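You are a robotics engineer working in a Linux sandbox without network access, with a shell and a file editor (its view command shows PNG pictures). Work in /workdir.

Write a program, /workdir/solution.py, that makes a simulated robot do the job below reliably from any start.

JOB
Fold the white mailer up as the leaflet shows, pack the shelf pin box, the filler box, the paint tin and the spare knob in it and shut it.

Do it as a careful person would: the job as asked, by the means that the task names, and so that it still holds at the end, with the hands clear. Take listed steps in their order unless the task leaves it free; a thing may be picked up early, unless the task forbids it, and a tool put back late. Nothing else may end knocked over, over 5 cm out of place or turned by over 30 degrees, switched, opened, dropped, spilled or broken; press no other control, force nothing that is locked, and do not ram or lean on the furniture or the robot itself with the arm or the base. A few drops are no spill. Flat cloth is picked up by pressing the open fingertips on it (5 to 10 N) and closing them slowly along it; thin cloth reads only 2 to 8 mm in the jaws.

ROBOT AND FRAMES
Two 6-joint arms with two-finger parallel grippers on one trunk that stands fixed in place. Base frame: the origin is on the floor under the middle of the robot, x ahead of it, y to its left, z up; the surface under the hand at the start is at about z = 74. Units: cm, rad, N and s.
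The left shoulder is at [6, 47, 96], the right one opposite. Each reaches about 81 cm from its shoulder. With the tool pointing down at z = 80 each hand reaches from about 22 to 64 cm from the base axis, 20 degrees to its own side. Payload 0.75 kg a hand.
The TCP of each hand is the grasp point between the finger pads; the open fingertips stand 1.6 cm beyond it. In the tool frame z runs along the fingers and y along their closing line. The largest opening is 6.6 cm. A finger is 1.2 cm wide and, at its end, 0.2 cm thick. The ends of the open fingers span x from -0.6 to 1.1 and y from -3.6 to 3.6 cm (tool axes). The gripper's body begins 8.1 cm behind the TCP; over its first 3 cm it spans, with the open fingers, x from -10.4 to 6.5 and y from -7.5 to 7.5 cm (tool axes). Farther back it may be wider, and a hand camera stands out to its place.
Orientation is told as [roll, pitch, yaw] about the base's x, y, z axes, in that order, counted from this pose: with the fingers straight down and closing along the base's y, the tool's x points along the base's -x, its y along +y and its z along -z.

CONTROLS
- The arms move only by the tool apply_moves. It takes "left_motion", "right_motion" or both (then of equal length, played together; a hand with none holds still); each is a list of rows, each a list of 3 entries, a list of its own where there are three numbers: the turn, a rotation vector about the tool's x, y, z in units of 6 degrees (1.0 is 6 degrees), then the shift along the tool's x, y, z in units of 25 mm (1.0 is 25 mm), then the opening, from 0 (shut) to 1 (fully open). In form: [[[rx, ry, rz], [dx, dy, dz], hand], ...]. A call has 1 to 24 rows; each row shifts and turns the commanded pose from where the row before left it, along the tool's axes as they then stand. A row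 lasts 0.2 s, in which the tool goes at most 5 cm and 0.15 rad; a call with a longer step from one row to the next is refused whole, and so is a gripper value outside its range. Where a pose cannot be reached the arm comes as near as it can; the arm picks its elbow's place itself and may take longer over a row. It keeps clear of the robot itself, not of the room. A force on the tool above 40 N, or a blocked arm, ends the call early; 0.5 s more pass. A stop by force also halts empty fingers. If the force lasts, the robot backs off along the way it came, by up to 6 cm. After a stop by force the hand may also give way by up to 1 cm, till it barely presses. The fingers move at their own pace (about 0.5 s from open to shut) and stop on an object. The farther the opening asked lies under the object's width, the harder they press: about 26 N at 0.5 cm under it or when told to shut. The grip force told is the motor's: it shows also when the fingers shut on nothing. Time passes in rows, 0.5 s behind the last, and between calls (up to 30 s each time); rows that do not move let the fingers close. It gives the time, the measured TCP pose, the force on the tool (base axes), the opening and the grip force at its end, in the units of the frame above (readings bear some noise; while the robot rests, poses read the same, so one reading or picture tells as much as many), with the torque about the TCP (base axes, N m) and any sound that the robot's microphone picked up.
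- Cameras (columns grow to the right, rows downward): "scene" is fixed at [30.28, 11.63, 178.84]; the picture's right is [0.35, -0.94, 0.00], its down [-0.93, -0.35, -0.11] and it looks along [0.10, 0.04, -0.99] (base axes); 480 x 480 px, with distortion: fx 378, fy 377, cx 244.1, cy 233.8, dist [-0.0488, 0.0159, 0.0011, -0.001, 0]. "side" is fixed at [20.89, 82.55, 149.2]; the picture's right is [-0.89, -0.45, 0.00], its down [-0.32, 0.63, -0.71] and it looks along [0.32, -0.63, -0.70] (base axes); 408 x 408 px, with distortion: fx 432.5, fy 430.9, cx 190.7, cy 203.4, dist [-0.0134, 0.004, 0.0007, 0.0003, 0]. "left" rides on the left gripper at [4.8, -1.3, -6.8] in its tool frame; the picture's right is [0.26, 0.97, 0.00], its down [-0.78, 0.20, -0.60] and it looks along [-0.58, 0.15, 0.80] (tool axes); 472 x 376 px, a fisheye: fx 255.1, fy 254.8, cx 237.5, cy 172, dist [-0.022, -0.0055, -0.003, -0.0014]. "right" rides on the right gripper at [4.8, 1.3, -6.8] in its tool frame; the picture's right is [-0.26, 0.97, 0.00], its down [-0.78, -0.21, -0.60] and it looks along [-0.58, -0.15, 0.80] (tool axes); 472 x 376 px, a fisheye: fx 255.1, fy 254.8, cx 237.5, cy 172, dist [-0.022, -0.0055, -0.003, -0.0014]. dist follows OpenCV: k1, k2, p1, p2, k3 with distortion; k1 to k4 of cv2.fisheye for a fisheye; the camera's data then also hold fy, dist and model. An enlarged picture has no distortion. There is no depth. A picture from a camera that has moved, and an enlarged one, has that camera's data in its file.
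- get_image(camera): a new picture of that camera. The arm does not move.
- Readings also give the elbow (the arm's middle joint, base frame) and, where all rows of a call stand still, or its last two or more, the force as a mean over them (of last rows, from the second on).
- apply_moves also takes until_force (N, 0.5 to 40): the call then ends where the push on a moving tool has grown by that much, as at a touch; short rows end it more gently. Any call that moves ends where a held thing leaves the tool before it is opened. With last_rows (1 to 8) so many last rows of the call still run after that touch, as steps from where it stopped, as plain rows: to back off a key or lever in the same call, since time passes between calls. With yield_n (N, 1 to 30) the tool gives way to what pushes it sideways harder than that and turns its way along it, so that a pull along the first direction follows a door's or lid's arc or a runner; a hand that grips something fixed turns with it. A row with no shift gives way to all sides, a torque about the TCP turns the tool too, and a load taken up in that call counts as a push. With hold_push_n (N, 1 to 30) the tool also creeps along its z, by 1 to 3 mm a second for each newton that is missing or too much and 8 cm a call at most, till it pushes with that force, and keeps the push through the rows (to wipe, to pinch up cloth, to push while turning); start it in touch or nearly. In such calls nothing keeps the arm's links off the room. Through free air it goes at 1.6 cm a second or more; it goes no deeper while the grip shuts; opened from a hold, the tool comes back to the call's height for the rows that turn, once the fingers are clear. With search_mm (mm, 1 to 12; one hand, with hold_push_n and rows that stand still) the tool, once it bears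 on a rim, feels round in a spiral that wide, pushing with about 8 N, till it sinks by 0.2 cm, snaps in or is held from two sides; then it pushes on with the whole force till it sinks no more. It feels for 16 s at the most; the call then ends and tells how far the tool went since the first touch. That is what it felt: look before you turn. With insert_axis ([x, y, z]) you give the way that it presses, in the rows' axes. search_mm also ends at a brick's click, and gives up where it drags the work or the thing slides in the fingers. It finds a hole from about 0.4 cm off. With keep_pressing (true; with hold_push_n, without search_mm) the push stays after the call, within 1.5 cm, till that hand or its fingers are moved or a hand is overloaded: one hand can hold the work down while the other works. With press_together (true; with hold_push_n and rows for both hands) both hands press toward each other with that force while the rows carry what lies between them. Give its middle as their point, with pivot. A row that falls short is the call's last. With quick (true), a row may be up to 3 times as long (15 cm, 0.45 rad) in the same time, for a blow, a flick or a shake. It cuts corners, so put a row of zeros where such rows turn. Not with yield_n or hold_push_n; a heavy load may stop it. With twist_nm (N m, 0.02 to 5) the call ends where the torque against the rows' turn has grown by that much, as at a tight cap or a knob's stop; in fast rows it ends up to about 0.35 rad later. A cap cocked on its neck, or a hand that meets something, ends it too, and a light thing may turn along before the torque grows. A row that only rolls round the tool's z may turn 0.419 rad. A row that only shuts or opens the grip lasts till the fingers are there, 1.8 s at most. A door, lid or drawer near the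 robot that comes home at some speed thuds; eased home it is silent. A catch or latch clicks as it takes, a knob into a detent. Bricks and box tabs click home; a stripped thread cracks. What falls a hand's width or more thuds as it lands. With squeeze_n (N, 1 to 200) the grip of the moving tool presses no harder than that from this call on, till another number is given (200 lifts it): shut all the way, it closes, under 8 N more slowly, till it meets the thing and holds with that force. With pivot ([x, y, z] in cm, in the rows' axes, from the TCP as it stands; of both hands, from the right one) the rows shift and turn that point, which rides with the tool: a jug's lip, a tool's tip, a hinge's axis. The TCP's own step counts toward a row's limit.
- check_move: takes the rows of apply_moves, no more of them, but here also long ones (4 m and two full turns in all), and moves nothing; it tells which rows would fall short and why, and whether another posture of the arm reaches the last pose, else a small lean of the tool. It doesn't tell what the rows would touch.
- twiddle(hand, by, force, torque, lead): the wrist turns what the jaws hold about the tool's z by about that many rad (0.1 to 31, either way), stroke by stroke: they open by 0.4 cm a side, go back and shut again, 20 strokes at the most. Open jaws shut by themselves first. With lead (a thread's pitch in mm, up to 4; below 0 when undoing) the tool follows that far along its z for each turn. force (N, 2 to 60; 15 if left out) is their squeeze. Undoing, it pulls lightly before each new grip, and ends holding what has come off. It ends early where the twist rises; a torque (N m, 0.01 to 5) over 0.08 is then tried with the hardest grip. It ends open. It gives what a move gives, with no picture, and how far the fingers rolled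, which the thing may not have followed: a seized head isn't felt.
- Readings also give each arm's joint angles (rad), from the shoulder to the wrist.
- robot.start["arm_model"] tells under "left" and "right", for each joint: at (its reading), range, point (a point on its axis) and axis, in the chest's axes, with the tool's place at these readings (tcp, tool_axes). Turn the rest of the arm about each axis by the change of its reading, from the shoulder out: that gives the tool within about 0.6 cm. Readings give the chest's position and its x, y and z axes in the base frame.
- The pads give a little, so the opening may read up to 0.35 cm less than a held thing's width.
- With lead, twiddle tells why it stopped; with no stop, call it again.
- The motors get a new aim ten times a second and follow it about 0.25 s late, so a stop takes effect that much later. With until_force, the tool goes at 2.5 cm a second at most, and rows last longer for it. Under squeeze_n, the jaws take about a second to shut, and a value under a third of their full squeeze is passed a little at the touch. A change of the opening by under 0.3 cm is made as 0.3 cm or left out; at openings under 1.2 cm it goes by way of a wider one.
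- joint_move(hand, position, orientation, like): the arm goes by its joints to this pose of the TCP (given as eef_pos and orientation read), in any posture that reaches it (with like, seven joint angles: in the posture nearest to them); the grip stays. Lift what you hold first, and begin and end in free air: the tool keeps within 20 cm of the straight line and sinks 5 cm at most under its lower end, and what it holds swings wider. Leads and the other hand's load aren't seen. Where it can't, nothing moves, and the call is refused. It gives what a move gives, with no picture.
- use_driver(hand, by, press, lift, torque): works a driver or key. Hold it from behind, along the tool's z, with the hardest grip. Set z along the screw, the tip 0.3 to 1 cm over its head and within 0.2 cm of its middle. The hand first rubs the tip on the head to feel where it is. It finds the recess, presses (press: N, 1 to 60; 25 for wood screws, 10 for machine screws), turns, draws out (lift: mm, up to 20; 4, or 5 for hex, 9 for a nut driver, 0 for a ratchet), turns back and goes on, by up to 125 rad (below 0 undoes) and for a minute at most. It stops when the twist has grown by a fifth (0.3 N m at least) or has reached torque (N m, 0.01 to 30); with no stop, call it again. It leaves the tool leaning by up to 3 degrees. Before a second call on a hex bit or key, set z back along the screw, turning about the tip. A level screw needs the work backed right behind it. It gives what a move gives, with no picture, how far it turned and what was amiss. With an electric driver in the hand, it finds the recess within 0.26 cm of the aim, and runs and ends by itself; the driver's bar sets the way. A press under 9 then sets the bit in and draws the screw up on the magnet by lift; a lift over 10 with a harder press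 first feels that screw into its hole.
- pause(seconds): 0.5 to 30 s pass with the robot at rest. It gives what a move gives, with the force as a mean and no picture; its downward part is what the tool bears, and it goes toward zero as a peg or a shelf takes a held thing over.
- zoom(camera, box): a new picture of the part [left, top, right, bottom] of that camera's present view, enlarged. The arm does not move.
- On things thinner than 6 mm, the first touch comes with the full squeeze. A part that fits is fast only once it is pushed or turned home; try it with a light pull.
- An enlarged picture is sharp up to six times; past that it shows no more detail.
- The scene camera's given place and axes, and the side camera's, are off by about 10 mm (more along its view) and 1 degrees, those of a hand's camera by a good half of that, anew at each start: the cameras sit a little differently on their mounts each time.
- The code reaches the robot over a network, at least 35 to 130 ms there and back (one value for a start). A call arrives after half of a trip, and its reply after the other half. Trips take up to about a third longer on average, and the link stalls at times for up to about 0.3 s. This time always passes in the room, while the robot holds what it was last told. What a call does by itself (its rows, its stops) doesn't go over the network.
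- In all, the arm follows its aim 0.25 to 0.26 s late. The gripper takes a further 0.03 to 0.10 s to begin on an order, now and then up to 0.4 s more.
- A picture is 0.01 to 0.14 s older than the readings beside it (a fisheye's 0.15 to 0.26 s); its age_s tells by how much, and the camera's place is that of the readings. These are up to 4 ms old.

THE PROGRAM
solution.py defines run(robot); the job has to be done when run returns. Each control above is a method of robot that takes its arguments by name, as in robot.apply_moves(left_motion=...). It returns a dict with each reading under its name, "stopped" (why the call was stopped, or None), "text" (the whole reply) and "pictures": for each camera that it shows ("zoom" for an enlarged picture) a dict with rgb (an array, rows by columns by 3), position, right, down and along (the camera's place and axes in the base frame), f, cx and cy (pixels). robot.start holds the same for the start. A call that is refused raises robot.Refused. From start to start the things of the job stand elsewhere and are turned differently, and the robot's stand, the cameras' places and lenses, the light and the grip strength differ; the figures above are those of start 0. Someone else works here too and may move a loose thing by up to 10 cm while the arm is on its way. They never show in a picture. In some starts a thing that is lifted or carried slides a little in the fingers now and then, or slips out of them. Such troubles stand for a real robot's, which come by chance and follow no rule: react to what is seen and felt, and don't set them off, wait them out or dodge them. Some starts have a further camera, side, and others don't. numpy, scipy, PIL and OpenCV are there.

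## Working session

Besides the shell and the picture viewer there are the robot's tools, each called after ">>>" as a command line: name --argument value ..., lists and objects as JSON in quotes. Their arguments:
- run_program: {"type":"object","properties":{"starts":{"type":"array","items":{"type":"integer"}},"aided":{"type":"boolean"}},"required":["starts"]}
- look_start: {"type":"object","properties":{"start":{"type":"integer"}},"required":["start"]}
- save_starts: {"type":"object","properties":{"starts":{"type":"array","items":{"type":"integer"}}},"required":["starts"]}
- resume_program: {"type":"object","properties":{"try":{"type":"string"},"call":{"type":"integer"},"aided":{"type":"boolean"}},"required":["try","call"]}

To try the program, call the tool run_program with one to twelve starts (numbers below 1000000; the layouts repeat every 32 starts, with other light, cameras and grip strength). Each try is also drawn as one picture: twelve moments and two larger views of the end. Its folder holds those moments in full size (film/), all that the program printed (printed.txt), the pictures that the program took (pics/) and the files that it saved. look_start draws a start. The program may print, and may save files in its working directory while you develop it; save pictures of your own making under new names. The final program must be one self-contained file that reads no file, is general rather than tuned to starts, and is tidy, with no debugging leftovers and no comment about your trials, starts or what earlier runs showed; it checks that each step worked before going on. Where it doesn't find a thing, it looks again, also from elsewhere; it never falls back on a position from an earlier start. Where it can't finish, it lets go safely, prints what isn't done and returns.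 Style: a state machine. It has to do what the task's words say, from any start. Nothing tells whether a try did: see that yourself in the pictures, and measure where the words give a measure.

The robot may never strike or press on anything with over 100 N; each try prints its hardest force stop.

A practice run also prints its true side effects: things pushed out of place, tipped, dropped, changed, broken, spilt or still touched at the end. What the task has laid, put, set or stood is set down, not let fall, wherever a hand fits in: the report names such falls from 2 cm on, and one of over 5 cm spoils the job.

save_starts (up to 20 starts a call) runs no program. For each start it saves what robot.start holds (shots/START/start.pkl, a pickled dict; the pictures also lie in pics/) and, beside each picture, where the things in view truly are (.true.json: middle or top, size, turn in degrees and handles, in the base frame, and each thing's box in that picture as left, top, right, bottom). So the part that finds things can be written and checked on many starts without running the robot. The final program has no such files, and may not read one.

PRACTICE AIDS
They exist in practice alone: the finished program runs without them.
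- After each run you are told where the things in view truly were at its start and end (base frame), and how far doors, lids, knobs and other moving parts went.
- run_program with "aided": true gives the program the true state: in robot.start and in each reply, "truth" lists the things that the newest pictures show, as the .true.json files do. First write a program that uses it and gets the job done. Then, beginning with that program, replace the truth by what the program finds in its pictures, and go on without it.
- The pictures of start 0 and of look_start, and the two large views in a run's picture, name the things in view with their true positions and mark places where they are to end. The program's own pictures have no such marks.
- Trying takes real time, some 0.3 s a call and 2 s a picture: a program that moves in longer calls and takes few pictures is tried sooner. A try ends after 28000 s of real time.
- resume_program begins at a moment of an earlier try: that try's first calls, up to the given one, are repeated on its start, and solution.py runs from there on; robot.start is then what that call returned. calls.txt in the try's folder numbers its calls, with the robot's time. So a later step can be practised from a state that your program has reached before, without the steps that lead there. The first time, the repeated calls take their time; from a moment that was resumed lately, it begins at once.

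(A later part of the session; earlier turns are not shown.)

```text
truly, parts that move: white mailer front wall turns from 90 (shut) to 0 (open) degrees: 0 at the start, 0 to 140.5 on the way, 89.1 at the end; white mailer back wall turns from 90 (shut) to 0 (open) degrees: -0 at the start, -0.2 to 138.2 on the way, 91.3 at the end; white mailer left outer wall turns from 90 (shut) to 0 (open) degrees: -0 at the start, -0 to 90.4 on the way, 89.5 at the end; white mailer right outer wall turns from 90 (shut) to 0 (open) degrees: -0 at the start, -0 to 90.5 on the way, 89.5 at the end; white mailer left front ear turns from 90 (shut) to 0 (open) degrees: -0 at the start, -11.4 to 156.3 on the way, 89.5 at the end; white mailer left back ear turns from 90 (shut) to 0 (open) degrees: 0 at the start, -4.8 to 153.5 on the way, 89.5 at the end; white mailer right front ear turns from 90 (shut) to 0 (open) degrees: -0 at the start, -11 to 159.8 on the way, 89.5 at the end; white mailer left wall top turns from 90 (shut) to 0 (open) degrees: 0 at the start, -0.4 to 99.5 on the way, 93.2 at the end
The mailer is folded, packed and shut.

start 35: the program ran to its end; ended at 1358 s after 685 calls; force stops 0; side effects: none; picture: runs/066_start35/film.png
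truly, at the start (base frame, cm): white mailer middle [42.1, 33.7, 74.1], turned 171.0 degrees; shelf pin box middle [43.5, -11.0, 75.4], turned -109.0 degrees; white mailer inside top [42.0, 33.3, 74.3], turned 171.0 degrees; filler box middle [39.7, -17.7, 75.3], turned -26.0 degrees; paint tin middle [34.6, -7.2, 75.5], turned -113.0 degrees; spare knob middle [31.3, -14.0, 75.5], turned -113.0 degrees; shallow blue tray middle [37.6, -12.5, 74.7], turned -113.0 degrees; white mailer back wall middle [40.7, 25.5, 74.1], turned to -0.0 degrees (shut 90.0, open 0.0); white mailer lid middle [39.4, 17.5, 74.1], turned to -0.0 degrees (shut 90.0, open 0.0); white mailer tuck flap middle [38.2, 9.8, 74.1], turned to -0.0 degrees (shut 90.0, open 0.0); white mailer right back ear middle [30.0, 27.4, 74.1], turned to 0.0 degrees (shut 90.0, open 0.0); white mailer right lid wing middle [29.7, 19.0, 74.1], turned to 0.0 degrees (shut 90.0, open 0.0); white mailer left back ear middle [51.5, 23.9, 74.1], turned to 0.0 degrees (shut 90.0, open 0.0); white mailer left lid wing middle [49.1, 15.9, 74.1], turned to 0.0 degrees (shut 90.0, open 0.0); white mailer right outer wall middle [30.5, 35.6, 74.1], turned to -0.0 degrees (shut 90.0, open 0.0); white mailer right wall top middle [27.3, 36.2, 74.1], turned to -0.0 degrees (shut 90.0, open 0.0)
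truly, at the end (base frame, cm): white mailer middle [49.1, 13.4, 74.1], turned -47.0 degrees; shelf pin box middle [51.5, 11.3, 75.3], turned -137.0 degrees; white mailer inside top [49.3, 13.7, 74.3], turned -47.0 degrees; filler box middle [46.2, 17.1, 75.2], turned 42.0 degrees; paint tin middle [50.5, 15.7, 75.4], turned 7.0 degrees; spare knob middle [46.9, 12.9, 75.4], turned -77.0 degrees; white mailer left wall top middle [43.3, 19.6, 79.9], turned to 94.0 degrees (shut 90.0, open 0.0); white mailer left back ear middle [45.4, 21.6, 76.9], turned to 89.5 degrees (shut 90.0, open 0.0); white mailer left outer wall middle [43.0, 19.9, 77.1], turned to 89.5 degrees (shut 90.0, open 0.0); white mailer left lid wing middle [44.0, 19.0, 77.6], turned to 94.5 degrees (shut 90.0, open 0.0); white mailer left inner wall middle [43.5, 19.4, 77.1], turned to 85.2 degrees (shut 90.0, open 0.0); white mailer left front ear middle [41.0, 17.5, 76.9], turned to 89.5 degrees (shut 90.0, open 0.0); shallow blue tray middle [37.9, -12.7, 74.7], turned -113.0 degrees; white mailer lid middle [49.1, 13.4, 79.7], turned to 91.3 degrees (shut 90.0, open 0.0); white mailer back wall middle [53.0, 17.0, 77.1], turned to 91.2 degrees (shut 90.0, open 0.0)
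truly, parts that move: white mailer back wall turns from 90 (shut) to 0 (open) degrees: -0 at the start, -0.4 to 138.1 on the way, 91.2 at the end; white mailer lid turns from 90 (shut) to 0 (open) degrees: -0 at the start, -4.3 to 91.4 on the way, 91.3 at the end; white mailer tuck flap turns from 90 (shut) to 0 (open) degrees: -0 at the start, -1.3 to 114.5 on the way, 88.2 at the end; white mailer right back ear turns from 90 (shut) to 0 (open) degrees: 0 at the start, -4.4 to 147.9 on the way, 89.5 at the end; white mailer right lid wing turns from 90 (shut) to 0 (open) degrees: 0 at the start, -0.6 to 158.8 on the way, 90.6 at the end; white mailer left back ear turns from 90 (shut) to 0 (open) degrees: 0 at the start, -1.4 to 152.8 on the way, 89.5 at the end; white mailer left lid wing turns from 90 (shut) to 0 (open) degrees: 0 at the start, -0.6 to 161.5 on the way, 94.5 at the end; white mailer right outer wall turns from 90 (shut) to 0 (open) degrees: -0 at the start, -0 to 90.4 on the way, 89.5 at the end
Trouble while standing the front and back walls up: the mailer is not where it was expected
The mailer is folded, packed and shut.

start 36: the program ran to its end; ended at 256 s after 157 calls; force stops 0; side effects: none; picture: runs/066_start36/film.png
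truly, at the start (base frame, cm): white mailer middle [48.7, 24.7, 74.1], turned -35.0 degrees; shelf pin box middle [50.4, -13.4, 75.4], turned -85.0 degrees; white mailer inside top [48.9, 25.1, 74.3], turned -35.0 degrees; filler box middle [49.7, -21.1, 75.3], turned -2.0 degrees; paint tin middle [40.8, -13.5, 75.5], turned -89.0 degrees; spare knob middle [40.5, -21.0, 75.5], turned -89.0 degrees; white mailer left front ear middle [35.1, 24.3, 74.1], turned to -0.0 degrees (shut 90.0, open 0.0); white mailer front wall middle [43.9, 18.0, 74.1], turned to 0.0 degrees (shut 90.0, open 0.0); white mailer left outer wall middle [39.1, 31.5, 74.1], turned to -0.0 degrees (shut 90.0, open 0.0); shallow blue tray middle [45.6, -17.1, 74.7], turned -89.0 degrees; white mailer left wall top middle [36.4, 33.4, 74.1], turned to 0.0 degrees (shut 90.0, open 0.0); white mailer left inner wall middle [33.8, 35.2, 74.1], turned to 0.0 degrees (shut 90.0, open 0.0); white mailer right front ear middle [52.9, 11.8, 74.1], turned to -0.0 degrees (shut 90.0, open 0.0); white mailer left back ear middle [44.5, 37.7, 74.1], turned to 0.0 degrees (shut 90.0, open 0.0); white mailer back wall middle [53.5, 31.5, 74.1], turned to -0.0 degrees (shut 90.0, open 0.0); white mailer right outer wall middle [58.3, 18.0, 74.1], turned to -0.0 degrees (shut 90.0, open 0.0)
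truly, at the end (base frame, cm): white mailer middle [38.1, 24.9, 74.2], turned -106.0 degrees; shelf pin box middle [50.4, -13.4, 75.4], turned -85.0 degrees; white mailer inside top [38.5, 24.8, 74.3], turned -106.0 degrees; filler box middle [49.7, -21.1, 75.3], turned -2.0 degrees; paint tin middle [40.8, -13.5, 75.5], turned -89.0 degrees; spare knob middle [40.5, -21.0, 75.5], turned -89.0 degrees; white mailer left front ear middle [34.2, 37.0, 76.6], turned to 27.2 degrees (shut 90.0, open 0.0); white mailer left inner wall middle [43.1, 42.4, 74.3], turned to 0.2 degrees (shut 90.0, open 0.0); white mailer left wall top middle [42.2, 39.3, 74.2], turned to 0.3 degrees (shut 90.0, open 0.0); white mailer left outer wall middle [41.3, 36.2, 74.2], turned to 0.6 degrees (shut 90.0, open 0.0); white mailer left back ear middle [48.9, 32.9, 75.2], turned to 25.8 degrees (shut 90.0, open 0.0); white mailer front wall middle [30.7, 27.0, 75.8], turned to 34.1 degrees (shut 90.0, open 0.0); shallow blue tray middle [45.6, -17.1, 74.7], turned -89.0 degrees; white mailer left lid wing middle [56.7, 29.9, 74.2], turned to 0.3 degrees (shut 90.0, open 0.0); white mailer back wall middle [46.2, 22.6, 74.2], turned to -0.0 degrees (shut 90.0, open 0.0); white mailer right front ear middle [27.8, 16.5, 75.7], turned to 0.5 degrees (shut 90.0, open 0.0)
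truly, parts that move: white mailer left front ear turns from 90 (shut) to 0 (open) degrees: -0 at the start, -0 to 53.7 on the way, 27.2 at the end; white mailer front wall turns from 90 (shut) to 0 (open) degrees: 0 at the start, 0 to 63.9 on the way, 34.1 at the end; white mailer left outer wall turns from 90 (shut) to 0 (open) degrees: -0 at the start, -0 to 0.7 on the way, 0.6 at the end; white mailer left wall top turns from 90 (shut) to 0 (open) degrees: 0 at the start, 0 to 0.3 on the way, 0.3 at the end; white mailer left inner wall turns from 90 (shut) to 0 (open) degrees: 0 at the start, 0 to 0.2 on the way, 0.2 at the end; white mailer right front ear turns from 90 (shut) to 0 (open) degrees: -0 at the start, -0 to 0.6 on the way, 0.5 at the end; white mailer left back ear turns from 90 (shut) to 0 (open) degrees: 0 at the start, 0 to 50.2 on the way, 25.8 at the end; white mailer back wall turns from 90 (shut) to 0 (open) degrees: -0 at the start, -0 to 0.1 on the way, -0 at the end
Trouble while standing the front and back walls up: the mailer cannot be brought into reach
Trouble while standing the front and back walls up: the mailer cannot be brought into reach
Trouble while standing the front and back walls up: the mailer cannot be brought into reach
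Trouble while standing the front and back walls up: the mailer cannot be brought into reach
Trouble while standing the front and back walls up: the mailer cannot be brought into reach
Trouble while standing the front and back walls up: the mailer cannot be brought into reach
Trouble while standing the front and back walls up: the mailer cannot be brought into reach
Trouble while standing the front and back walls up: the mailer cannot be brought into reach
Giving up after too many tries (front). Not done: standing the front and back walls up; turning the ears in; closing the sides; packing the things; folding the lid's wings; folding the tuck flap; shutting the lid.

start 37: the program ran to its end; ended at 1210 s after 648 calls; force stops 0; side effects: none; picture: runs/066_start37/film.png
truly, at the start (base frame, cm): white mailer middle [36.3, 36.9, 74.1], turned -117.0 degrees; shelf pin box middle [45.0, -5.2, 75.4], turned -148.0 degrees; white mailer inside top [36.6, 36.7, 74.3], turned -117.0 degrees; filler box middle [37.8, -8.1, 75.3], turned -65.0 degrees; paint tin middle [40.5, 3.3, 75.5], turned -152.0 degrees; spare knob middle [33.7, 0.1, 75.5], turned -152.0 degrees; shallow blue tray middle [39.5, -2.7, 74.7], turned -152.0 degrees; white mailer right inner wall middle [28.1, 20.7, 74.1], turned to 0.0 degrees (shut 90.0, open 0.0); white mailer right outer wall middle [31.0, 26.4, 74.1], turned to -0.0 degrees (shut 90.0, open 0.0); white mailer right wall top middle [29.5, 23.5, 74.1], turned to 0.0 degrees (shut 90.0, open 0.0); white mailer right front ear middle [24.1, 30.8, 74.1], turned to -0.0 degrees (shut 90.0, open 0.0); white mailer front wall middle [28.9, 40.6, 74.1], turned to 0.0 degrees (shut 90.0, open 0.0); white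 mailer right back ear middle [38.7, 23.5, 74.1], turned to 0.0 degrees (shut 90.0, open 0.0); white mailer back wall middle [43.7, 33.1, 74.1], turned to -0.0 degrees (shut 90.0, open 0.0); white mailer right lid wing middle [46.6, 20.7, 74.1], turned to 0.0 degrees (shut 90.0, open 0.0); white mailer left outer wall middle [41.6, 47.4, 74.1], turned to -0.0 degrees (shut 90.0, open 0.0)
truly, at the end (base frame, cm): white mailer middle [40.1, 22.3, 74.1], turned 150.0 degrees; shelf pin box middle [36.2, 23.3, 75.3], turned 66.0 degrees; white mailer inside top [39.9, 21.9, 74.3], turned 150.0 degrees; filler box middle [42.9, 19.0, 75.2], turned -122.0 degrees; paint tin middle [38.8, 19.2, 75.4], turned 114.0 degrees; spare knob middle [41.1, 21.8, 75.4], turned 151.0 degrees; white mailer right wall top middle [32.7, 26.6, 79.9], turned to 92.6 degrees (shut 90.0, open 0.0); white mailer right front ear middle [34.3, 29.2, 76.9], turned to 89.5 degrees (shut 90.0, open 0.0); white mailer right lid wing middle [33.5, 26.1, 77.6], turned to 92.0 degrees (shut 90.0, open 0.0); white mailer right outer wall middle [32.4, 26.7, 77.1], turned to 89.5 degrees (shut 90.0, open 0.0); white mailer right inner wall middle [33.0, 26.4, 77.1], turned to 86.7 degrees (shut 90.0, open 0.0); white mailer front wall middle [42.8, 27.0, 77.0], turned to 89.1 degrees (shut 90.0, open 0.0); white mailer tuck flap middle [42.7, 26.7, 76.9], turned to 88.3 degrees (shut 90.0, open 0.0); white mailer lid middle [40.1, 22.3, 79.7], turned to 91.2 degrees (shut 90.0, open 0.0); white mailer right back ear middle [31.2, 24.0, 76.9], turned to 89.5 degrees (shut 90.0, open 0.0); white mailer left wall top middle [47.4, 18.0, 79.9], turned to 94.1 degrees (shut 90.0, open 0.0)
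truly, parts that move: white mailer right inner wall turns from 90 (shut) to 0 (open) degrees: 0 at the start, 0 to 111.6 on the way, 86.7 at the end; white mailer right outer wall turns from 90 (shut) to 0 (open) degrees: -0 at the start, -0.1 to 90.5 on the way, 89.5 at the end; white mailer right wall top turns from 90 (shut) to 0 (open) degrees: 0 at the start, -0.1 to 99.3 on the way, 92.6 at the end; white mailer right front ear turns from 90 (shut) to 0 (open) degrees: -0 at the start, -9.9 to 154.2 on the way, 89.5 at the end; white mailer front wall turns from 90 (shut) to 0 (open) degrees: 0 at the start, 0 to 139.9 on the way, 89.1 at the end; white mailer right back ear turns from 90 (shut) to 0 (open) degrees: 0 at the start, -4.7 to 157.5 on the way, 89.5 at the end; white mailer back wall turns from 90 (shut) to 0 (open) degrees: -0 at the start, -0.3 to 138.3 on the way, 91.3 at the end; white mailer right lid wing turns from 90 (shut) to 0 (open) degrees: 0 at the start, -0.3 to 157.8 on the way, 92 at the end
Trouble while packing the things: the shelf pin box is not between the fingers
The mailer is folded, packed and shut.

start 38: the program ran to its end; ended at 1273 s after 648 calls; force stops 0; side effects: none; picture: runs/066_start38/film.png
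truly, at the start (base frame, cm): white mailer middle [43.3, 39.6, 74.1], turned -79.0 degrees; shelf pin box middle [44.0, 0.3, 75.4], turned -28.0 degrees; white mailer inside top [43.7, 39.7, 74.3], turned -79.0 degrees; filler box middle [50.1, -4.4, 75.3], turned 55.0 degrees; paint tin middle [38.9, -7.8, 75.5], turned -32.0 degrees; spare knob middle [45.1, -12.1, 75.5], turned -32.0 degrees; white mailer front wall middle [35.2, 38.0, 74.1], turned to 0.0 degrees (shut 90.0, open 0.0); white mailer right front ear middle [37.3, 27.4, 74.1], turned to -0.0 degrees (shut 90.0, open 0.0); white mailer left front ear middle [33.2, 48.7, 74.1], turned to -0.0 degrees (shut 90.0, open 0.0); white mailer right outer wall middle [45.5, 28.1, 74.1], turned to -0.0 degrees (shut 90.0, open 0.0); white mailer back wall middle [51.5, 41.2, 74.1], turned to -0.0 degrees (shut 90.0, open 0.0); white mailer left outer wall middle [41.1, 51.1, 74.1], turned to -0.0 degrees (shut 90.0, open 0.0); white mailer right wall top middle [46.1, 24.9, 74.1], turned to 0.0 degrees (shut 90.0, open 0.0); white mailer left wall top middle [40.5, 54.3, 74.1], turned to 0.0 degrees (shut 90.0, open 0.0); white mailer right back ear middle [53.4, 30.5, 74.1], turned to 0.0 degrees (shut 90.0, open 0.0); white mailer left back ear middle [49.3, 51.8, 74.1], turned to 0.0 degrees (shut 90.0, open 0.0)
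truly, at the end (base frame, cm): white mailer middle [44.9, 21.3, 74.1], turned 139.0 degrees; shelf pin box middle [42.1, 23.7, 75.3], turned -130.0 degrees; white mailer inside top [44.6, 21.0, 74.3], turned 139.0 degrees; filler box middle [48.0, 18.0, 75.2], turned 48.0 degrees; paint tin middle [43.0, 18.8, 75.4], turned -67.0 degrees; white mailer right wall top middle [38.5, 26.9, 79.9], turned to 94.2 degrees (shut 90.0, open 0.0); white mailer right front ear middle [40.5, 29.2, 76.9], turned to 89.5 degrees (shut 90.0, open 0.0); white mailer right outer wall middle [38.2, 27.1, 77.1], turned to 89.5 degrees (shut 90.0, open 0.0); white mailer right lid wing middle [39.1, 26.3, 77.6], turned to 90.9 degrees (shut 90.0, open 0.0); white mailer right inner wall middle [38.8, 26.7, 77.1], turned to 85.1 degrees (shut 90.0, open 0.0); white mailer right back ear middle [36.5, 24.7, 76.9], turned to 89.5 degrees (shut 90.0, open 0.0); white mailer lid middle [44.9, 21.3, 79.7], turned to 91.3 degrees (shut 90.0, open 0.0); white mailer front wall middle [48.5, 25.4, 77.0], turned to 89.2 degrees (shut 90.0, open 0.0); white mailer tuck flap middle [48.3, 25.2, 76.9], turned to 88.2 degrees (shut 90.0, open 0.0); white mailer back wall middle [41.4, 17.3, 77.1], turned to 91.2 degrees (shut 90.0, open 0.0); white mailer left wall top middle [51.3, 15.7, 79.9], turned to 93.3 degrees (shut 90.0, open 0.0)
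truly, parts that move: white mailer front wall turns from 90 (shut) to 0 (open) degrees: 0 at the start, 0 to 142.2 on the way, 89.2 at the end; white mailer right front ear turns from 90 (shut) to 0 (open) degrees: -0 at the start, -15.6 to 155 on the way, 89.5 at the end; white mailer left front ear turns from 90 (shut) to 0 (open) degrees: -0 at the start, -15.8 to 156.6 on the way, 89.5 at the end; white mailer right outer wall turns from 90 (shut) to 0 (open) degrees: -0 at the start, -0 to 90.5 on the way, 89.5 at the end; white mailer back wall turns from 90 (shut) to 0 (open) degrees: -0 at the start, -0.2 to 138.7 on the way, 91.2 at the end; white mailer left outer wall turns from 90 (shut) to 0 (open) degrees: -0 at the start, -0.2 to 90.5 on the way, 89.5 at the end; white mailer right wall top turns from 90 (shut) to 0 (open) degrees: 0 at the start, -0.1 to 99.2 on the way, 94.2 at the end; white mailer left wall top turns from 90 (shut) to 0 (open) degrees: 0 at the start, -0.5 to 99.2 on the way, 93.3 at the end
The mailer is folded, packed and shut.

start 39: the program ran to its end; ended at 1290 s after 685 calls; force stops 0; side effects: none; picture: runs/066_start39/film.png
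truly, at the start (base frame, cm): white mailer middle [41.6, 24.2, 74.1], turned 36.0 degrees; shelf pin box middle [44.5, -9.5, 75.4], turned -107.0 degrees; white mailer inside top [41.3, 24.6, 74.3], turned 36.0 degrees; filler box middle [40.9, -16.4, 75.3], turned -24.0 degrees; paint tin middle [35.5, -6.0, 75.5], turned -111.0 degrees; spare knob middle [32.4, -12.8, 75.5], turned -111.0 degrees; white mailer left outer wall middle [32.1, 17.3, 74.1], turned to -0.0 degrees (shut 90.0, open 0.0); white mailer left wall top middle [29.5, 15.4, 74.1], turned to 0.0 degrees (shut 90.0, open 0.0); white mailer left inner wall middle [26.9, 13.5, 74.1], turned to 0.0 degrees (shut 90.0, open 0.0); white mailer left front ear middle [37.7, 11.2, 74.1], turned to -0.0 degrees (shut 90.0, open 0.0); white mailer left back ear middle [28.0, 24.4, 74.1], turned to 0.0 degrees (shut 90.0, open 0.0); shallow blue tray middle [38.6, -11.2, 74.7], turned -111.0 degrees; white mailer front wall middle [46.5, 17.6, 74.1], turned to 0.0 degrees (shut 90.0, open 0.0); white mailer back wall middle [36.7, 30.9, 74.1], turned to -0.0 degrees (shut 90.0, open 0.0); white mailer left lid wing middle [23.9, 31.7, 74.1], turned to 0.0 degrees (shut 90.0, open 0.0); white mailer lid middle [31.8, 37.5, 74.1], turned to -0.0 degrees (shut 90.0, open 0.0)
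truly, at the end (base frame, cm): white mailer middle [48.4, 14.9, 74.1], turned -47.0 degrees; shelf pin box middle [50.8, 13.0, 75.3], turned -138.0 degrees; white mailer inside top [48.7, 15.2, 74.3], turned -47.0 degrees; filler box middle [45.7, 18.8, 75.2], turned -137.0 degrees; paint tin middle [49.6, 18.1, 75.4], turned 0.0 degrees; spare knob middle [46.9, 14.9, 75.4], turned -101.0 degrees; white mailer left wall top middle [42.5, 21.1, 79.9], turned to 93.9 degrees (shut 90.0, open 0.0); white mailer left back ear middle [44.7, 23.2, 76.9], turned to 89.5 degrees (shut 90.0, open 0.0); white mailer left outer wall middle [42.3, 21.4, 77.1], turned to 89.5 degrees (shut 90.0, open 0.0); white mailer left lid wing middle [43.3, 20.4, 77.6], turned to 97.3 degrees (shut 90.0, open 0.0); white mailer left inner wall middle [42.8, 20.8, 77.1], turned to 85.4 degrees (shut 90.0, open 0.0); white mailer left front ear middle [40.3, 19.0, 76.9], turned to 89.5 degrees (shut 90.0, open 0.0); white mailer lid middle [48.4, 15.0, 79.7], turned to 91.4 degrees (shut 90.0, open 0.0); white mailer back wall middle [52.2, 18.6, 77.1], turned to 91.1 degrees (shut 90.0, open 0.0); shallow blue tray middle [38.8, -10.3, 74.7], turned -114.0 degrees
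truly, parts that move: white mailer left outer wall turns from 90 (shut) to 0 (open) degrees: -0 at the start, -0 to 90.5 on the way, 89.5 at the end; white mailer left wall top turns from 90 (shut) to 0 (open) degrees: 0 at the start, -0.1 to 99.5 on the way, 93.9 at the end; white mailer left inner wall turns from 90 (shut) to 0 (open) degrees: 0 at the start, 0 to 101.2 on the way, 85.4 at the end; white mailer left front ear turns from 90 (shut) to 0 (open) degrees: -0 at the start, -6.3 to 157.5 on the way, 89.5 at the end; white mailer left back ear turns from 90 (shut) to 0 (open) degrees: 0 at the start, -1.4 to 155.8 on the way, 89.5 at the end; white mailer front wall turns from 90 (shut) to 0 (open) degrees: 0 at the start, 0 to 138.7 on the way, 89.3 at the end; white mailer back wall turns from 90 (shut) to 0 (open) degrees: -0 at the start, -0.2 to 138.1 on the way, 91.1 at the end; white mailer left lid wing turns from 90 (shut) to 0 (open) degrees: 0 at the start, 0 to 167.2 on the way, 97.3 at the end
Trouble while packing the things: stopped in row 3 (left hand): the held thing left the tool; the commanded pose is now the measured one
The mailer is folded, packed and shut.

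start 40: the program ran to its end; ended at 1395 s after 734 calls; force stops 0; side effects: none; picture: runs/066_start40/film.png
truly, at the start (base frame, cm): white mailer middle [49.5, 31.0, 74.1], turned -164.0 degrees; shelf pin box middle [41.3, -11.2, 75.4], turned 92.0 degrees; white mailer inside top [49.6, 30.6, 74.3], turned -164.0 degrees; filler box middle [42.4, -3.5, 75.3], turned 175.0 degrees; paint tin middle [50.9, -11.5, 75.5], turned 88.0 degrees; spare knob middle [51.6, -4.0, 75.5], turned 88.0 degrees; white mailer right outer wall middle [38.2, 27.8, 74.1], turned to -0.0 degrees (shut 90.0, open 0.0); white mailer right back ear middle [41.2, 20.2, 74.1], turned to 0.0 degrees (shut 90.0, open 0.0); white mailer right wall top middle [35.1, 27.0, 74.1], turned to -0.0 degrees (shut 90.0, open 0.0); white mailer right inner wall middle [32.0, 26.1, 74.1], turned to -0.0 degrees (shut 90.0, open 0.0); white mailer right front ear middle [36.8, 35.9, 74.1], turned to -0.0 degrees (shut 90.0, open 0.0); white mailer back wall middle [51.7, 23.0, 74.1], turned to -0.0 degrees (shut 90.0, open 0.0); white mailer right lid wing middle [44.5, 12.5, 74.1], turned to 0.0 degrees (shut 90.0, open 0.0); white mailer front wall middle [47.3, 39.0, 74.1], turned to 0.0 degrees (shut 90.0, open 0.0); white mailer lid middle [53.9, 15.1, 74.1], turned to -0.0 degrees (shut 90.0, open 0.0); white mailer left back ear middle [62.1, 26.0, 74.1], turned to 0.0 degrees (shut 90.0, open 0.0)
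truly, at the end (base frame, cm): white mailer middle [47.5, 15.5, 74.1], turned -40.0 degrees; shelf pin box middle [51.1, 13.4, 75.3], turned 49.0 degrees; white mailer inside top [47.8, 15.8, 74.3], turned -40.0 degrees; filler box middle [43.8, 19.1, 75.2], turned -133.0 degrees; paint tin middle [49.0, 18.2, 75.4], turned -32.0 degrees; spare knob middle [46.0, 15.0, 75.4], turned 114.0 degrees; white mailer left wall top middle [41.0, 20.9, 79.9], turned to 93.7 degrees (shut 90.0, open 0.0); white mailer left back ear middle [42.9, 23.2, 76.9], turned to 89.5 degrees (shut 90.0, open 0.0); white mailer left outer wall middle [40.7, 21.1, 77.1], turned to 89.5 degrees (shut 90.0, open 0.0); white mailer left lid wing middle [41.7, 20.4, 77.6], turned to 93.5 degrees (shut 90.0, open 0.0); white mailer left inner wall middle [41.3, 20.7, 77.1], turned to 85.6 degrees (shut 90.0, open 0.0); white mailer left front ear middle [39.0, 18.6, 76.9], turned to 89.5 degrees (shut 90.0, open 0.0); white mailer back wall middle [50.9, 19.6, 77.1], turned to 91.3 degrees (shut 90.0, open 0.0); white mailer lid middle [47.6, 15.5, 79.7], turned to 91.2 degrees (shut 90.0, open 0.0)
truly, parts that move: white mailer right outer wall turns from 90 (shut) to 0 (open) degrees: -0 at the start, -0 to 90.4 on the way, 89.5 at the end; white mailer right back ear turns from 90 (shut) to 0 (open) degrees: 0 at the start, -4.3 to 150.4 on the way, 89.5 at the end; white mailer right wall top turns from 90 (shut) to 0 (open) degrees: -0 at the start, -0.4 to 99.5 on the way, 89.6 at the end; white mailer right inner wall turns from 90 (shut) to 0 (open) degrees: -0 at the start, -0.1 to 108.5 on the way, 89.7 at the end; white mailer right front ear turns from 90 (shut) to 0 (open)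 degrees: -0 at the start, -5.6 to 151.1 on the way, 89.5 at the end; white mailer back wall turns from 90 (shut) to 0 (open) degrees: -0 at the start, -0.4 to 137.4 on the way, 91.3 at the end; white mailer right lid wing turns from 90 (shut) to 0 (open) degrees: 0 at the start, 0 to 153.7 on the way, 88.9 at the end; white mailer front wall turns from 90 (shut) to 0 (open) degrees: 0 at the start, 0 to 138.4 on the way, 89.1 at the end
Trouble while folding the lid's wings: the mailer is not where it was expected
Trouble while folding the tuck flap: the mailer is not where it was expected
The mailer is folded, packed and shut.

start 41: the program ran to its end; ended at 1254 s after 632 calls; force stops 0; side effects: none; picture: runs/066_start41/film.png
truly, at the start (base frame, cm): white mailer middle [46.1, 20.5, 74.1], turned -67.0 degrees; shelf pin box middle [47.5, -12.7, 75.4], turned -14.0 degrees; white mailer inside top [46.5, 20.6, 74.3], turned -67.0 degrees; filler box middle [54.6, -15.8, 75.3], turned 69.0 degrees; paint tin middle [44.5, -21.8, 75.5], turned -18.0 degrees; spare knob middle [51.6, -24.5, 75.5], turned -18.0 degrees; white mailer front wall middle [38.5, 17.2, 74.1], turned to 0.0 degrees (shut 90.0, open 0.0); shallow blue tray middle [49.5, -18.4, 74.7], turned -18.0 degrees; white mailer left front ear middle [34.3, 27.3, 74.1], turned to -0.0 degrees (shut 90.0, open 0.0); white mailer right front ear middle [42.8, 7.3, 74.1], turned to -0.0 degrees (shut 90.0, open 0.0); white mailer left outer wall middle [41.5, 31.3, 74.1], turned to -0.0 degrees (shut 90.0, open 0.0); white mailer right outer wall middle [50.7, 9.7, 74.1], turned to -0.0 degrees (shut 90.0, open 0.0); white mailer left wall top middle [40.2,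 34.3, 74.1], turned to 0.0 degrees (shut 90.0, open 0.0); white mailer right wall top middle [52.0, 6.7, 74.1], turned to 0.0 degrees (shut 90.0, open 0.0); white mailer left inner wall middle [39.0, 37.2, 74.1], turned to 0.0 degrees (shut 90.0, open 0.0); white mailer back wall middle [53.7, 23.7, 74.1], turned to -0.0 degrees (shut 90.0, open 0.0)
truly, at the end (base frame, cm): white mailer middle [44.6, 13.8, 74.1], turned 140.0 degrees; shelf pin box middle [40.8, 16.1, 75.3], turned -128.0 degrees; white mailer inside top [44.3, 13.5, 74.3], turned 140.0 degrees; filler box middle [47.5, 10.8, 75.2], turned 50.0 degrees; paint tin middle [43.0, 11.5, 75.4], turned -100.0 degrees; spare knob middle [46.0, 14.6, 75.4], turned 114.0 degrees; white mailer right wall top middle [38.0, 19.3, 79.9], turned to 94.7 degrees (shut 90.0, open 0.0); white mailer right front ear middle [40.0, 21.6, 76.9], turned to 89.5 degrees (shut 90.0, open 0.0); white mailer right outer wall middle [37.8, 19.5, 77.1], turned to 89.6 degrees (shut 90.0, open 0.0); white mailer right lid wing middle [38.7, 18.6, 77.6], turned to 93.1 degrees (shut 90.0, open 0.0); white mailer right inner wall middle [38.3, 19.0, 77.0], turned to 84.5 degrees (shut 90.0, open 0.0); shallow blue tray middle [49.5, -19.1, 74.7], turned -19.0 degrees; white mailer right back ear middle [36.1, 17.0, 76.9], turned to 89.5 degrees (shut 90.0, open 0.0); white mailer front wall middle [48.0, 18.0, 77.0], turned to 89.2 degrees (shut 90.0, open 0.0); white mailer tuck flap middle [47.8, 17.8, 76.9], turned to 88.2 degrees (shut 90.0, open 0.0); white mailer lid middle [44.5, 13.8, 79.7], turned to 91.3 degrees (shut 90.0, open 0.0)
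truly, parts that move: white mailer front wall turns from 90 (shut) to 0 (open) degrees: 0 at the start, -0.1 to 141.3 on the way, 89.2 at the end; white mailer left front ear turns from 90 (shut) to 0 (open) degrees: -0 at the start, -13.8 to 154.8 on the way, 89.5 at the end; white mailer right front ear turns from 90 (shut) to 0 (open) degrees: -0 at the start, -13.5 to 155.3 on the way, 89.5 at the end; white mailer left outer wall turns from 90 (shut) to 0 (open) degrees: -0 at the start, -0.3 to 90.5 on the way, 89.5 at the end; white mailer right outer wall turns from 90 (shut) to 0 (open) degrees: -0 at the start, -0 to 90.4 on the way, 89.6 at the end; white mailer left wall top turns from 90 (shut) to 0 (open) degrees: 0 at the start, -0.6 to 99.6 on the way, 93.5 at the end; white mailer right wall top turns from 90 (shut) to 0 (open) degrees: 0 at the start, -0.1 to 99.6 on the way, 94.7 at the end; white mailer left inner wall turns from 90 (shut) to 0 (open) degrees: 0 at the start, -0.4 to 99.5 on the way, 85.8 at the end
The mailer is folded, packed and shut.

start 52: the program ran to its end; ended at 1299 s after 676 calls; force stops 0; side effects: none; picture: runs/066_start52/film.png
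truly, at the start (base frame, cm): white mailer middle [45.7, 27.2, 74.1], turned -71.0 degrees; shelf pin box middle [40.0, -13.8, 75.4], turned 101.0 degrees; white mailer inside top [46.1, 27.3, 74.3], turned -71.0 degrees; filler box middle [39.8, -6.0, 75.3], turned -176.0 degrees; paint tin middle [49.5, -12.6, 75.5], turned 97.0 degrees; spare knob middle [48.9, -5.1, 75.5], turned 97.0 degrees; white mailer front wall middle [37.9, 24.4, 74.1], turned to 0.0 degrees (shut 90.0, open 0.0); white mailer left front ear middle [34.4, 34.7, 74.1], turned to -0.0 degrees (shut 90.0, open 0.0); white mailer left outer wall middle [41.9, 38.3, 74.1], turned to -0.0 degrees (shut 90.0, open 0.0); white mailer left wall top middle [40.8, 41.3, 74.1], turned to 0.0 degrees (shut 90.0, open 0.0); white mailer back wall middle [53.6, 29.9, 74.1], turned to -0.0 degrees (shut 90.0, open 0.0); white mailer right front ear middle [41.6, 14.2, 74.1], turned to -0.0 degrees (shut 90.0, open 0.0); white mailer left back ear middle [49.9, 40.1, 74.1], turned to 0.0 degrees (shut 90.0, open 0.0); white mailer left inner wall middle [39.8, 44.3, 74.1], turned to 0.0 degrees (shut 90.0, open 0.0); white mailer right outer wall middle [49.6, 16.1, 74.1], turned to -0.0 degrees (shut 90.0, open 0.0); shallow blue tray middle [44.2, -9.5, 74.7], turned 97.0 degrees
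truly, at the end (base frame, cm): white mailer middle [45.1, 14.5, 74.1], turned 139.0 degrees; shelf pin box middle [42.0, 16.1, 75.3], turned -129.0 degrees; white mailer inside top [44.9, 14.2, 74.3], turned 139.0 degrees; filler box middle [47.7, 10.3, 75.2], turned 47.0 degrees; paint tin middle [43.6, 11.3, 75.4], turned -156.0 degrees; spare knob middle [46.6, 14.2, 75.4], turned -32.0 degrees; white mailer right wall top middle [38.7, 20.2, 79.9], turned to 93.3 degrees (shut 90.0, open 0.0); white mailer right front ear middle [40.8, 22.5, 76.9], turned to 89.5 degrees (shut 90.0, open 0.0); white mailer right outer wall middle [38.5, 20.4, 77.1], turned to 89.5 degrees (shut 90.0, open 0.0); white mailer right lid wing middle [39.4, 19.5, 77.6], turned to 91.7 degrees (shut 90.0, open 0.0); white mailer right inner wall middle [39.0, 19.9, 77.1], turned to 86.0 degrees (shut 90.0, open 0.0); white mailer right back ear middle [36.8, 17.9, 76.9], turned to 89.5 degrees (shut 90.0, open 0.0); white mailer front wall middle [48.7, 18.6, 77.0], turned to 89.1 degrees (shut 90.0, open 0.0); white mailer tuck flap middle [48.5, 18.4, 76.9], turned to 88.3 degrees (shut 90.0, open 0.0); white mailer lid middle [45.1, 14.5, 79.7], turned to 91.2 degrees (shut 90.0, open 0.0)
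truly, parts that move: white mailer front wall turns from 90 (shut) to 0 (open) degrees: 0 at the start, -0.2 to 138.3 on the way, 89.1 at the end; white mailer left front ear turns from 90 (shut) to 0 (open) degrees: -0 at the start, -5.1 to 152.9 on the way, 89.5 at the end; white mailer left outer wall turns from 90 (shut) to 0 (open) degrees: -0 at the start, -0 to 90.4 on the way, 89.5 at the end; white mailer left wall top turns from 90 (shut) to 0 (open) degrees: 0 at the start, -0.1 to 98.8 on the way, 93.9 at the end; white mailer back wall turns from 90 (shut) to 0 (open) degrees: -0 at the start, -0.1 to 137.6 on the way, 91.3 at the end; white mailer right front ear turns from 90 (shut) to 0 (open) degrees: -0 at the start, -6.4 to 156.1 on the way, 89.5 at the end; white mailer left back ear turns from 90 (shut) to 0 (open) degrees: 0 at the start, -1.4 to 150.6 on the way, 89.5 at the end; white mailer left inner wall turns from 90 (shut) to 0 (open) degrees: 0 at the start, 0 to 108 on the way, 85.4 at the end
The mailer is folded, packed and shut.

start 59: the program ran to its end; ended at 1278 s after 646 calls; force stops 0; side effects: none; picture: runs/066_start59/film.png
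truly, at the start (base frame, cm): white mailer middle [34.2, 44.4, 74.1], turned -111.0 degrees; shelf pin box middle [39.0, 2.6, 75.4], turned -38.0 degrees; white mailer inside top [34.5, 44.2, 74.3], turned -111.0 degrees; filler box middle [44.2, -3.1, 75.3], turned 45.0 degrees; paint tin middle [32.6, -4.5, 75.5], turned -42.0 degrees; spare knob middle [38.0, -9.8, 75.5], turned -42.0 degrees; shallow blue tray middle [38.6, -3.4, 74.7], turned -42.0 degrees; white mailer right outer wall middle [30.0, 33.4, 74.1], turned to -0.0 degrees (shut 90.0, open 0.0); white mailer right back ear middle [38.0, 31.3, 74.1], turned to 0.0 degrees (shut 90.0, open 0.0); white mailer right wall top middle [28.9, 30.3, 74.1], turned to 0.0 degrees (shut 90.0, open 0.0); white mailer back wall middle [41.9, 41.4, 74.1], turned to -0.0 degrees (shut 90.0, open 0.0); white mailer right inner wall middle [27.7, 27.4, 74.1], turned to 0.0 degrees (shut 90.0, open 0.0); white mailer right front ear middle [22.7, 37.1, 74.1], turned to -0.0 degrees (shut 90.0, open 0.0); white mailer right lid wing middle [46.1, 29.3, 74.1], turned to 0.0 degrees (shut 90.0, open 0.0); white mailer front wall middle [26.4, 47.3, 74.1], turned to 0.0 degrees (shut 90.0, open 0.0); white mailer lid middle [49.5, 38.6, 74.1], turned to -0.0 degrees (shut 90.0, open 0.0)
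truly, at the end (base frame, cm): white mailer middle [45.1, 23.4, 74.1], turned 139.0 degrees; shelf pin box middle [42.5, 25.9, 75.3], turned -134.0 degrees; white mailer inside top [44.9, 23.1, 74.3], turned 139.0 degrees; paint tin middle [43.1, 20.9, 75.4], turned -30.0 degrees; spare knob middle [46.2, 23.2, 75.4], turned -102.0 degrees; white mailer right wall top middle [38.7, 29.0, 79.9], turned to 94.3 degrees (shut 90.0, open 0.0); white mailer right front ear middle [40.7, 31.3, 76.9], turned to 89.5 degrees (shut 90.0, open 0.0); white mailer right outer wall middle [38.5, 29.2, 77.1], turned to 89.5 degrees (shut 90.0, open 0.0); white mailer right lid wing middle [39.3, 28.4, 77.6], turned to 92.0 degrees (shut 90.0, open 0.0); white mailer right inner wall middle [39.0, 28.8, 77.1], turned to 84.9 degrees (shut 90.0, open 0.0); white mailer right back ear middle [36.8, 26.8, 76.9], turned to 89.5 degrees (shut 90.0, open 0.0); white mailer lid middle [45.1, 23.4, 79.7], turned to 91.2 degrees (shut 90.0, open 0.0); white mailer front wall middle [48.7, 27.5, 77.0], turned to 89.2 degrees (shut 90.0, open 0.0); white mailer tuck flap middle [48.5, 27.3, 76.9], turned to 88.3 degrees (shut 90.0, open 0.0); white mailer back wall middle [41.6, 19.4, 77.1], turned to 91.3 degrees (shut 90.0, open 0.0); white mailer left wall top middle [51.6, 17.8, 79.9], turned to 93.1 degrees (shut 90.0, open 0.0)
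truly, parts that move: white mailer right outer wall turns from 90 (shut) to 0 (open) degrees: -0 at the start, -0 to 90.5 on the way, 89.5 at the end; white mailer right back ear turns from 90 (shut) to 0 (open) degrees: 0 at the start, -5 to 149.7 on the way, 89.5 at the end; white mailer right wall top turns from 90 (shut) to 0 (open) degrees: 0 at the start, -0.8 to 99.2 on the way, 94.3 at the end; white mailer back wall turns from 90 (shut) to 0 (open) degrees: -0 at the start, -0.2 to 138.2 on the way, 91.3 at the end; white mailer right inner wall turns from 90 (shut) to 0 (open) degrees: 0 at the start, -0.5 to 101.6 on the way, 84.9 at the end; white mailer right front ear turns from 90 (shut) to 0 (open) degrees: -0 at the start, -12.3 to 159.8 on the way, 89.5 at the end; white mailer right lid wing turns from 90 (shut) to 0 (open) degrees: 0 at the start, -0.1 to 157.3 on the way, 92 at the end; white mailer front wall turns from 90 (shut) to 0 (open) degrees: 0 at the start, 0 to 141.1 on the way, 89.2 at the end
The mailer is folded, packed and shut.
```

```bash
cd /workdir; mkdir -p keep; cp runs/066_start32/solution.py keep/solution_066.py; cmp keep/solution_066.py solution.py; ls runs/066_start36 runs/066_start36/pics | head -70; cat dev/fake.py | head -80
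```

```text
runs/066_start36:
calls.txt
film
film.png
pics
printed.txt
solution.py

runs/066_start36/pics:
000_left.json
000_left.png
000_right.json
000_right.png
000_scene.json
000_scene.png
000_side.json
000_side.png
004_left.json
004_left.png
009_right.json
009_right.png
010_scene.json
010_scene.png
015_left.json
015_left.png
019_left.json
019_left.png
025_left.json
025_left.png
033_left.json
033_left.png
036_left.json
036_left.png
042_left.json
042_left.png
050_left.json
050_left.png
055_left.json
055_left.png
061_left.json
061_left.png
069_left.json
069_left.png
072_left.json
072_left.png
078_left.json
078_left.png
086_left.json
086_left.png
092_left.json
092_left.png
101_left.json
101_left.png
106_left.json
106_left.png
118_left.json
118_left.png
125_left.json
125_left.png
132_left.json
132_left.png
141_left.json
141_left.png
150_left.json
150_left.png
159_left.json
159_left.png
165_left.json
165_left.png
174_left.json
"""kinematic stand-in, only to catch python errors before a real try"""
import sys,pickle,json,runpy,os,numpy as np
sys.path.insert(0,'/workdir/dev')
import lib0 as L
class Fake:
    class Refused(Exception): pass
    fake=True; pried=22
    def __init__(s,n):
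        s.start=pickle.load(open(f'/workdir/shots/{n}/start.pkl','rb')); T={}
        for c in ('scene','side','left','right'):
            for t in json.load(open(f'/workdir/shots/{n}/pics/000_{c}.true.json'))['things']: T[t['name']]=t
        t=T['white mailer']; s.home=np.array([*t['centre'][:2],t['yaw']*L.D])
        for t in T.values():
            if 'now' in t: t['now']=json.loads(os.environ.get('NOW','{}')).get(t['name'][13:],0)
            if t['name']=='white mailer' and 'AT' in os.environ: a=json.loads(os.environ['AT']); t['centre']=a[:2]+[74.1]; t['yaw']=a[2]
        s.start['truth']=list(T.values()); s.st=dict(s.start); s.st['pictures']={}
        s.p={h:np.array(s.start[h+'_eef_pos']) for h in('left','right')}; s.R={h:L.rpy(s.start[h+'_orientation']) for h in s.p}; s.n=0
    def out(s):
        s.n+=1
        for h in s.p:
            s.st[h+'_eef_pos']=list(s.p[h]); s.st[h+'_orientation']=list(L.to_rpy(s.R[h])); q=L.ik(h,s.p[h],s.R[h])
            if q is None: print('FAKE unreachable',h,s.p[h])
            elif s.st[h+'_joint angles'][5]>0 and (q[4]>2.19 or q[4]<.08 or abs(q[3])>3.05 or abs(q[5])>3.05 or q[2]>3.1): print('FAKE limit',h,q)
        return dict(s.st)
    def apply_moves(s,**k):
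        for h in s.p:
            rows=k.get(h+'_motion') or []
            assert len(rows)<=24
            for r,d,g in rows:
                assert np.linalg.norm(d)<=2 and np.linalg.norm(r)*6*L.D<=.15 and 0<=g<=1,(r,d,g)
                s.p[h]=s.p[h]+s.R[h]@d*2.5; s.R[h]=s.R[h]@L.rv(np.array(r)*6*L.D); s.st[h+'_opening']=max(.2,g*6.59); s.st['time']+=.2
        return s.out()
    def joint_move(s,hand,position,orientation,like=None): s.st[hand+'_joint angles']=like; s.st['stopped']=None; s.p[hand]=np.array(position); s.R[hand]=L.rpy(orientation); return s.out()
    def check_move(s,**k): return {"text":"ok","stopped":None}
    def pause(s,seconds): return s.out()
    def get_image(s,camera): return {'pictures':{camera:s.start['pictures'][camera]},'stopped':None}
    def zoom(s,camera,box): return {'pictures':{'zoom':s.start['pictures'][camera]},'stopped':None}
os.makedirs(os.environ.get('WD','/workdir/tmp'),exist_ok=True); os.chdir(os.environ.get('WD','/workdir/tmp')); f=Fake(int(sys.argv[1])); runpy.run_path('/workdir/solution.py')['run'](f); print('FAKE ok',f.n,'calls',f.st['time'])
```

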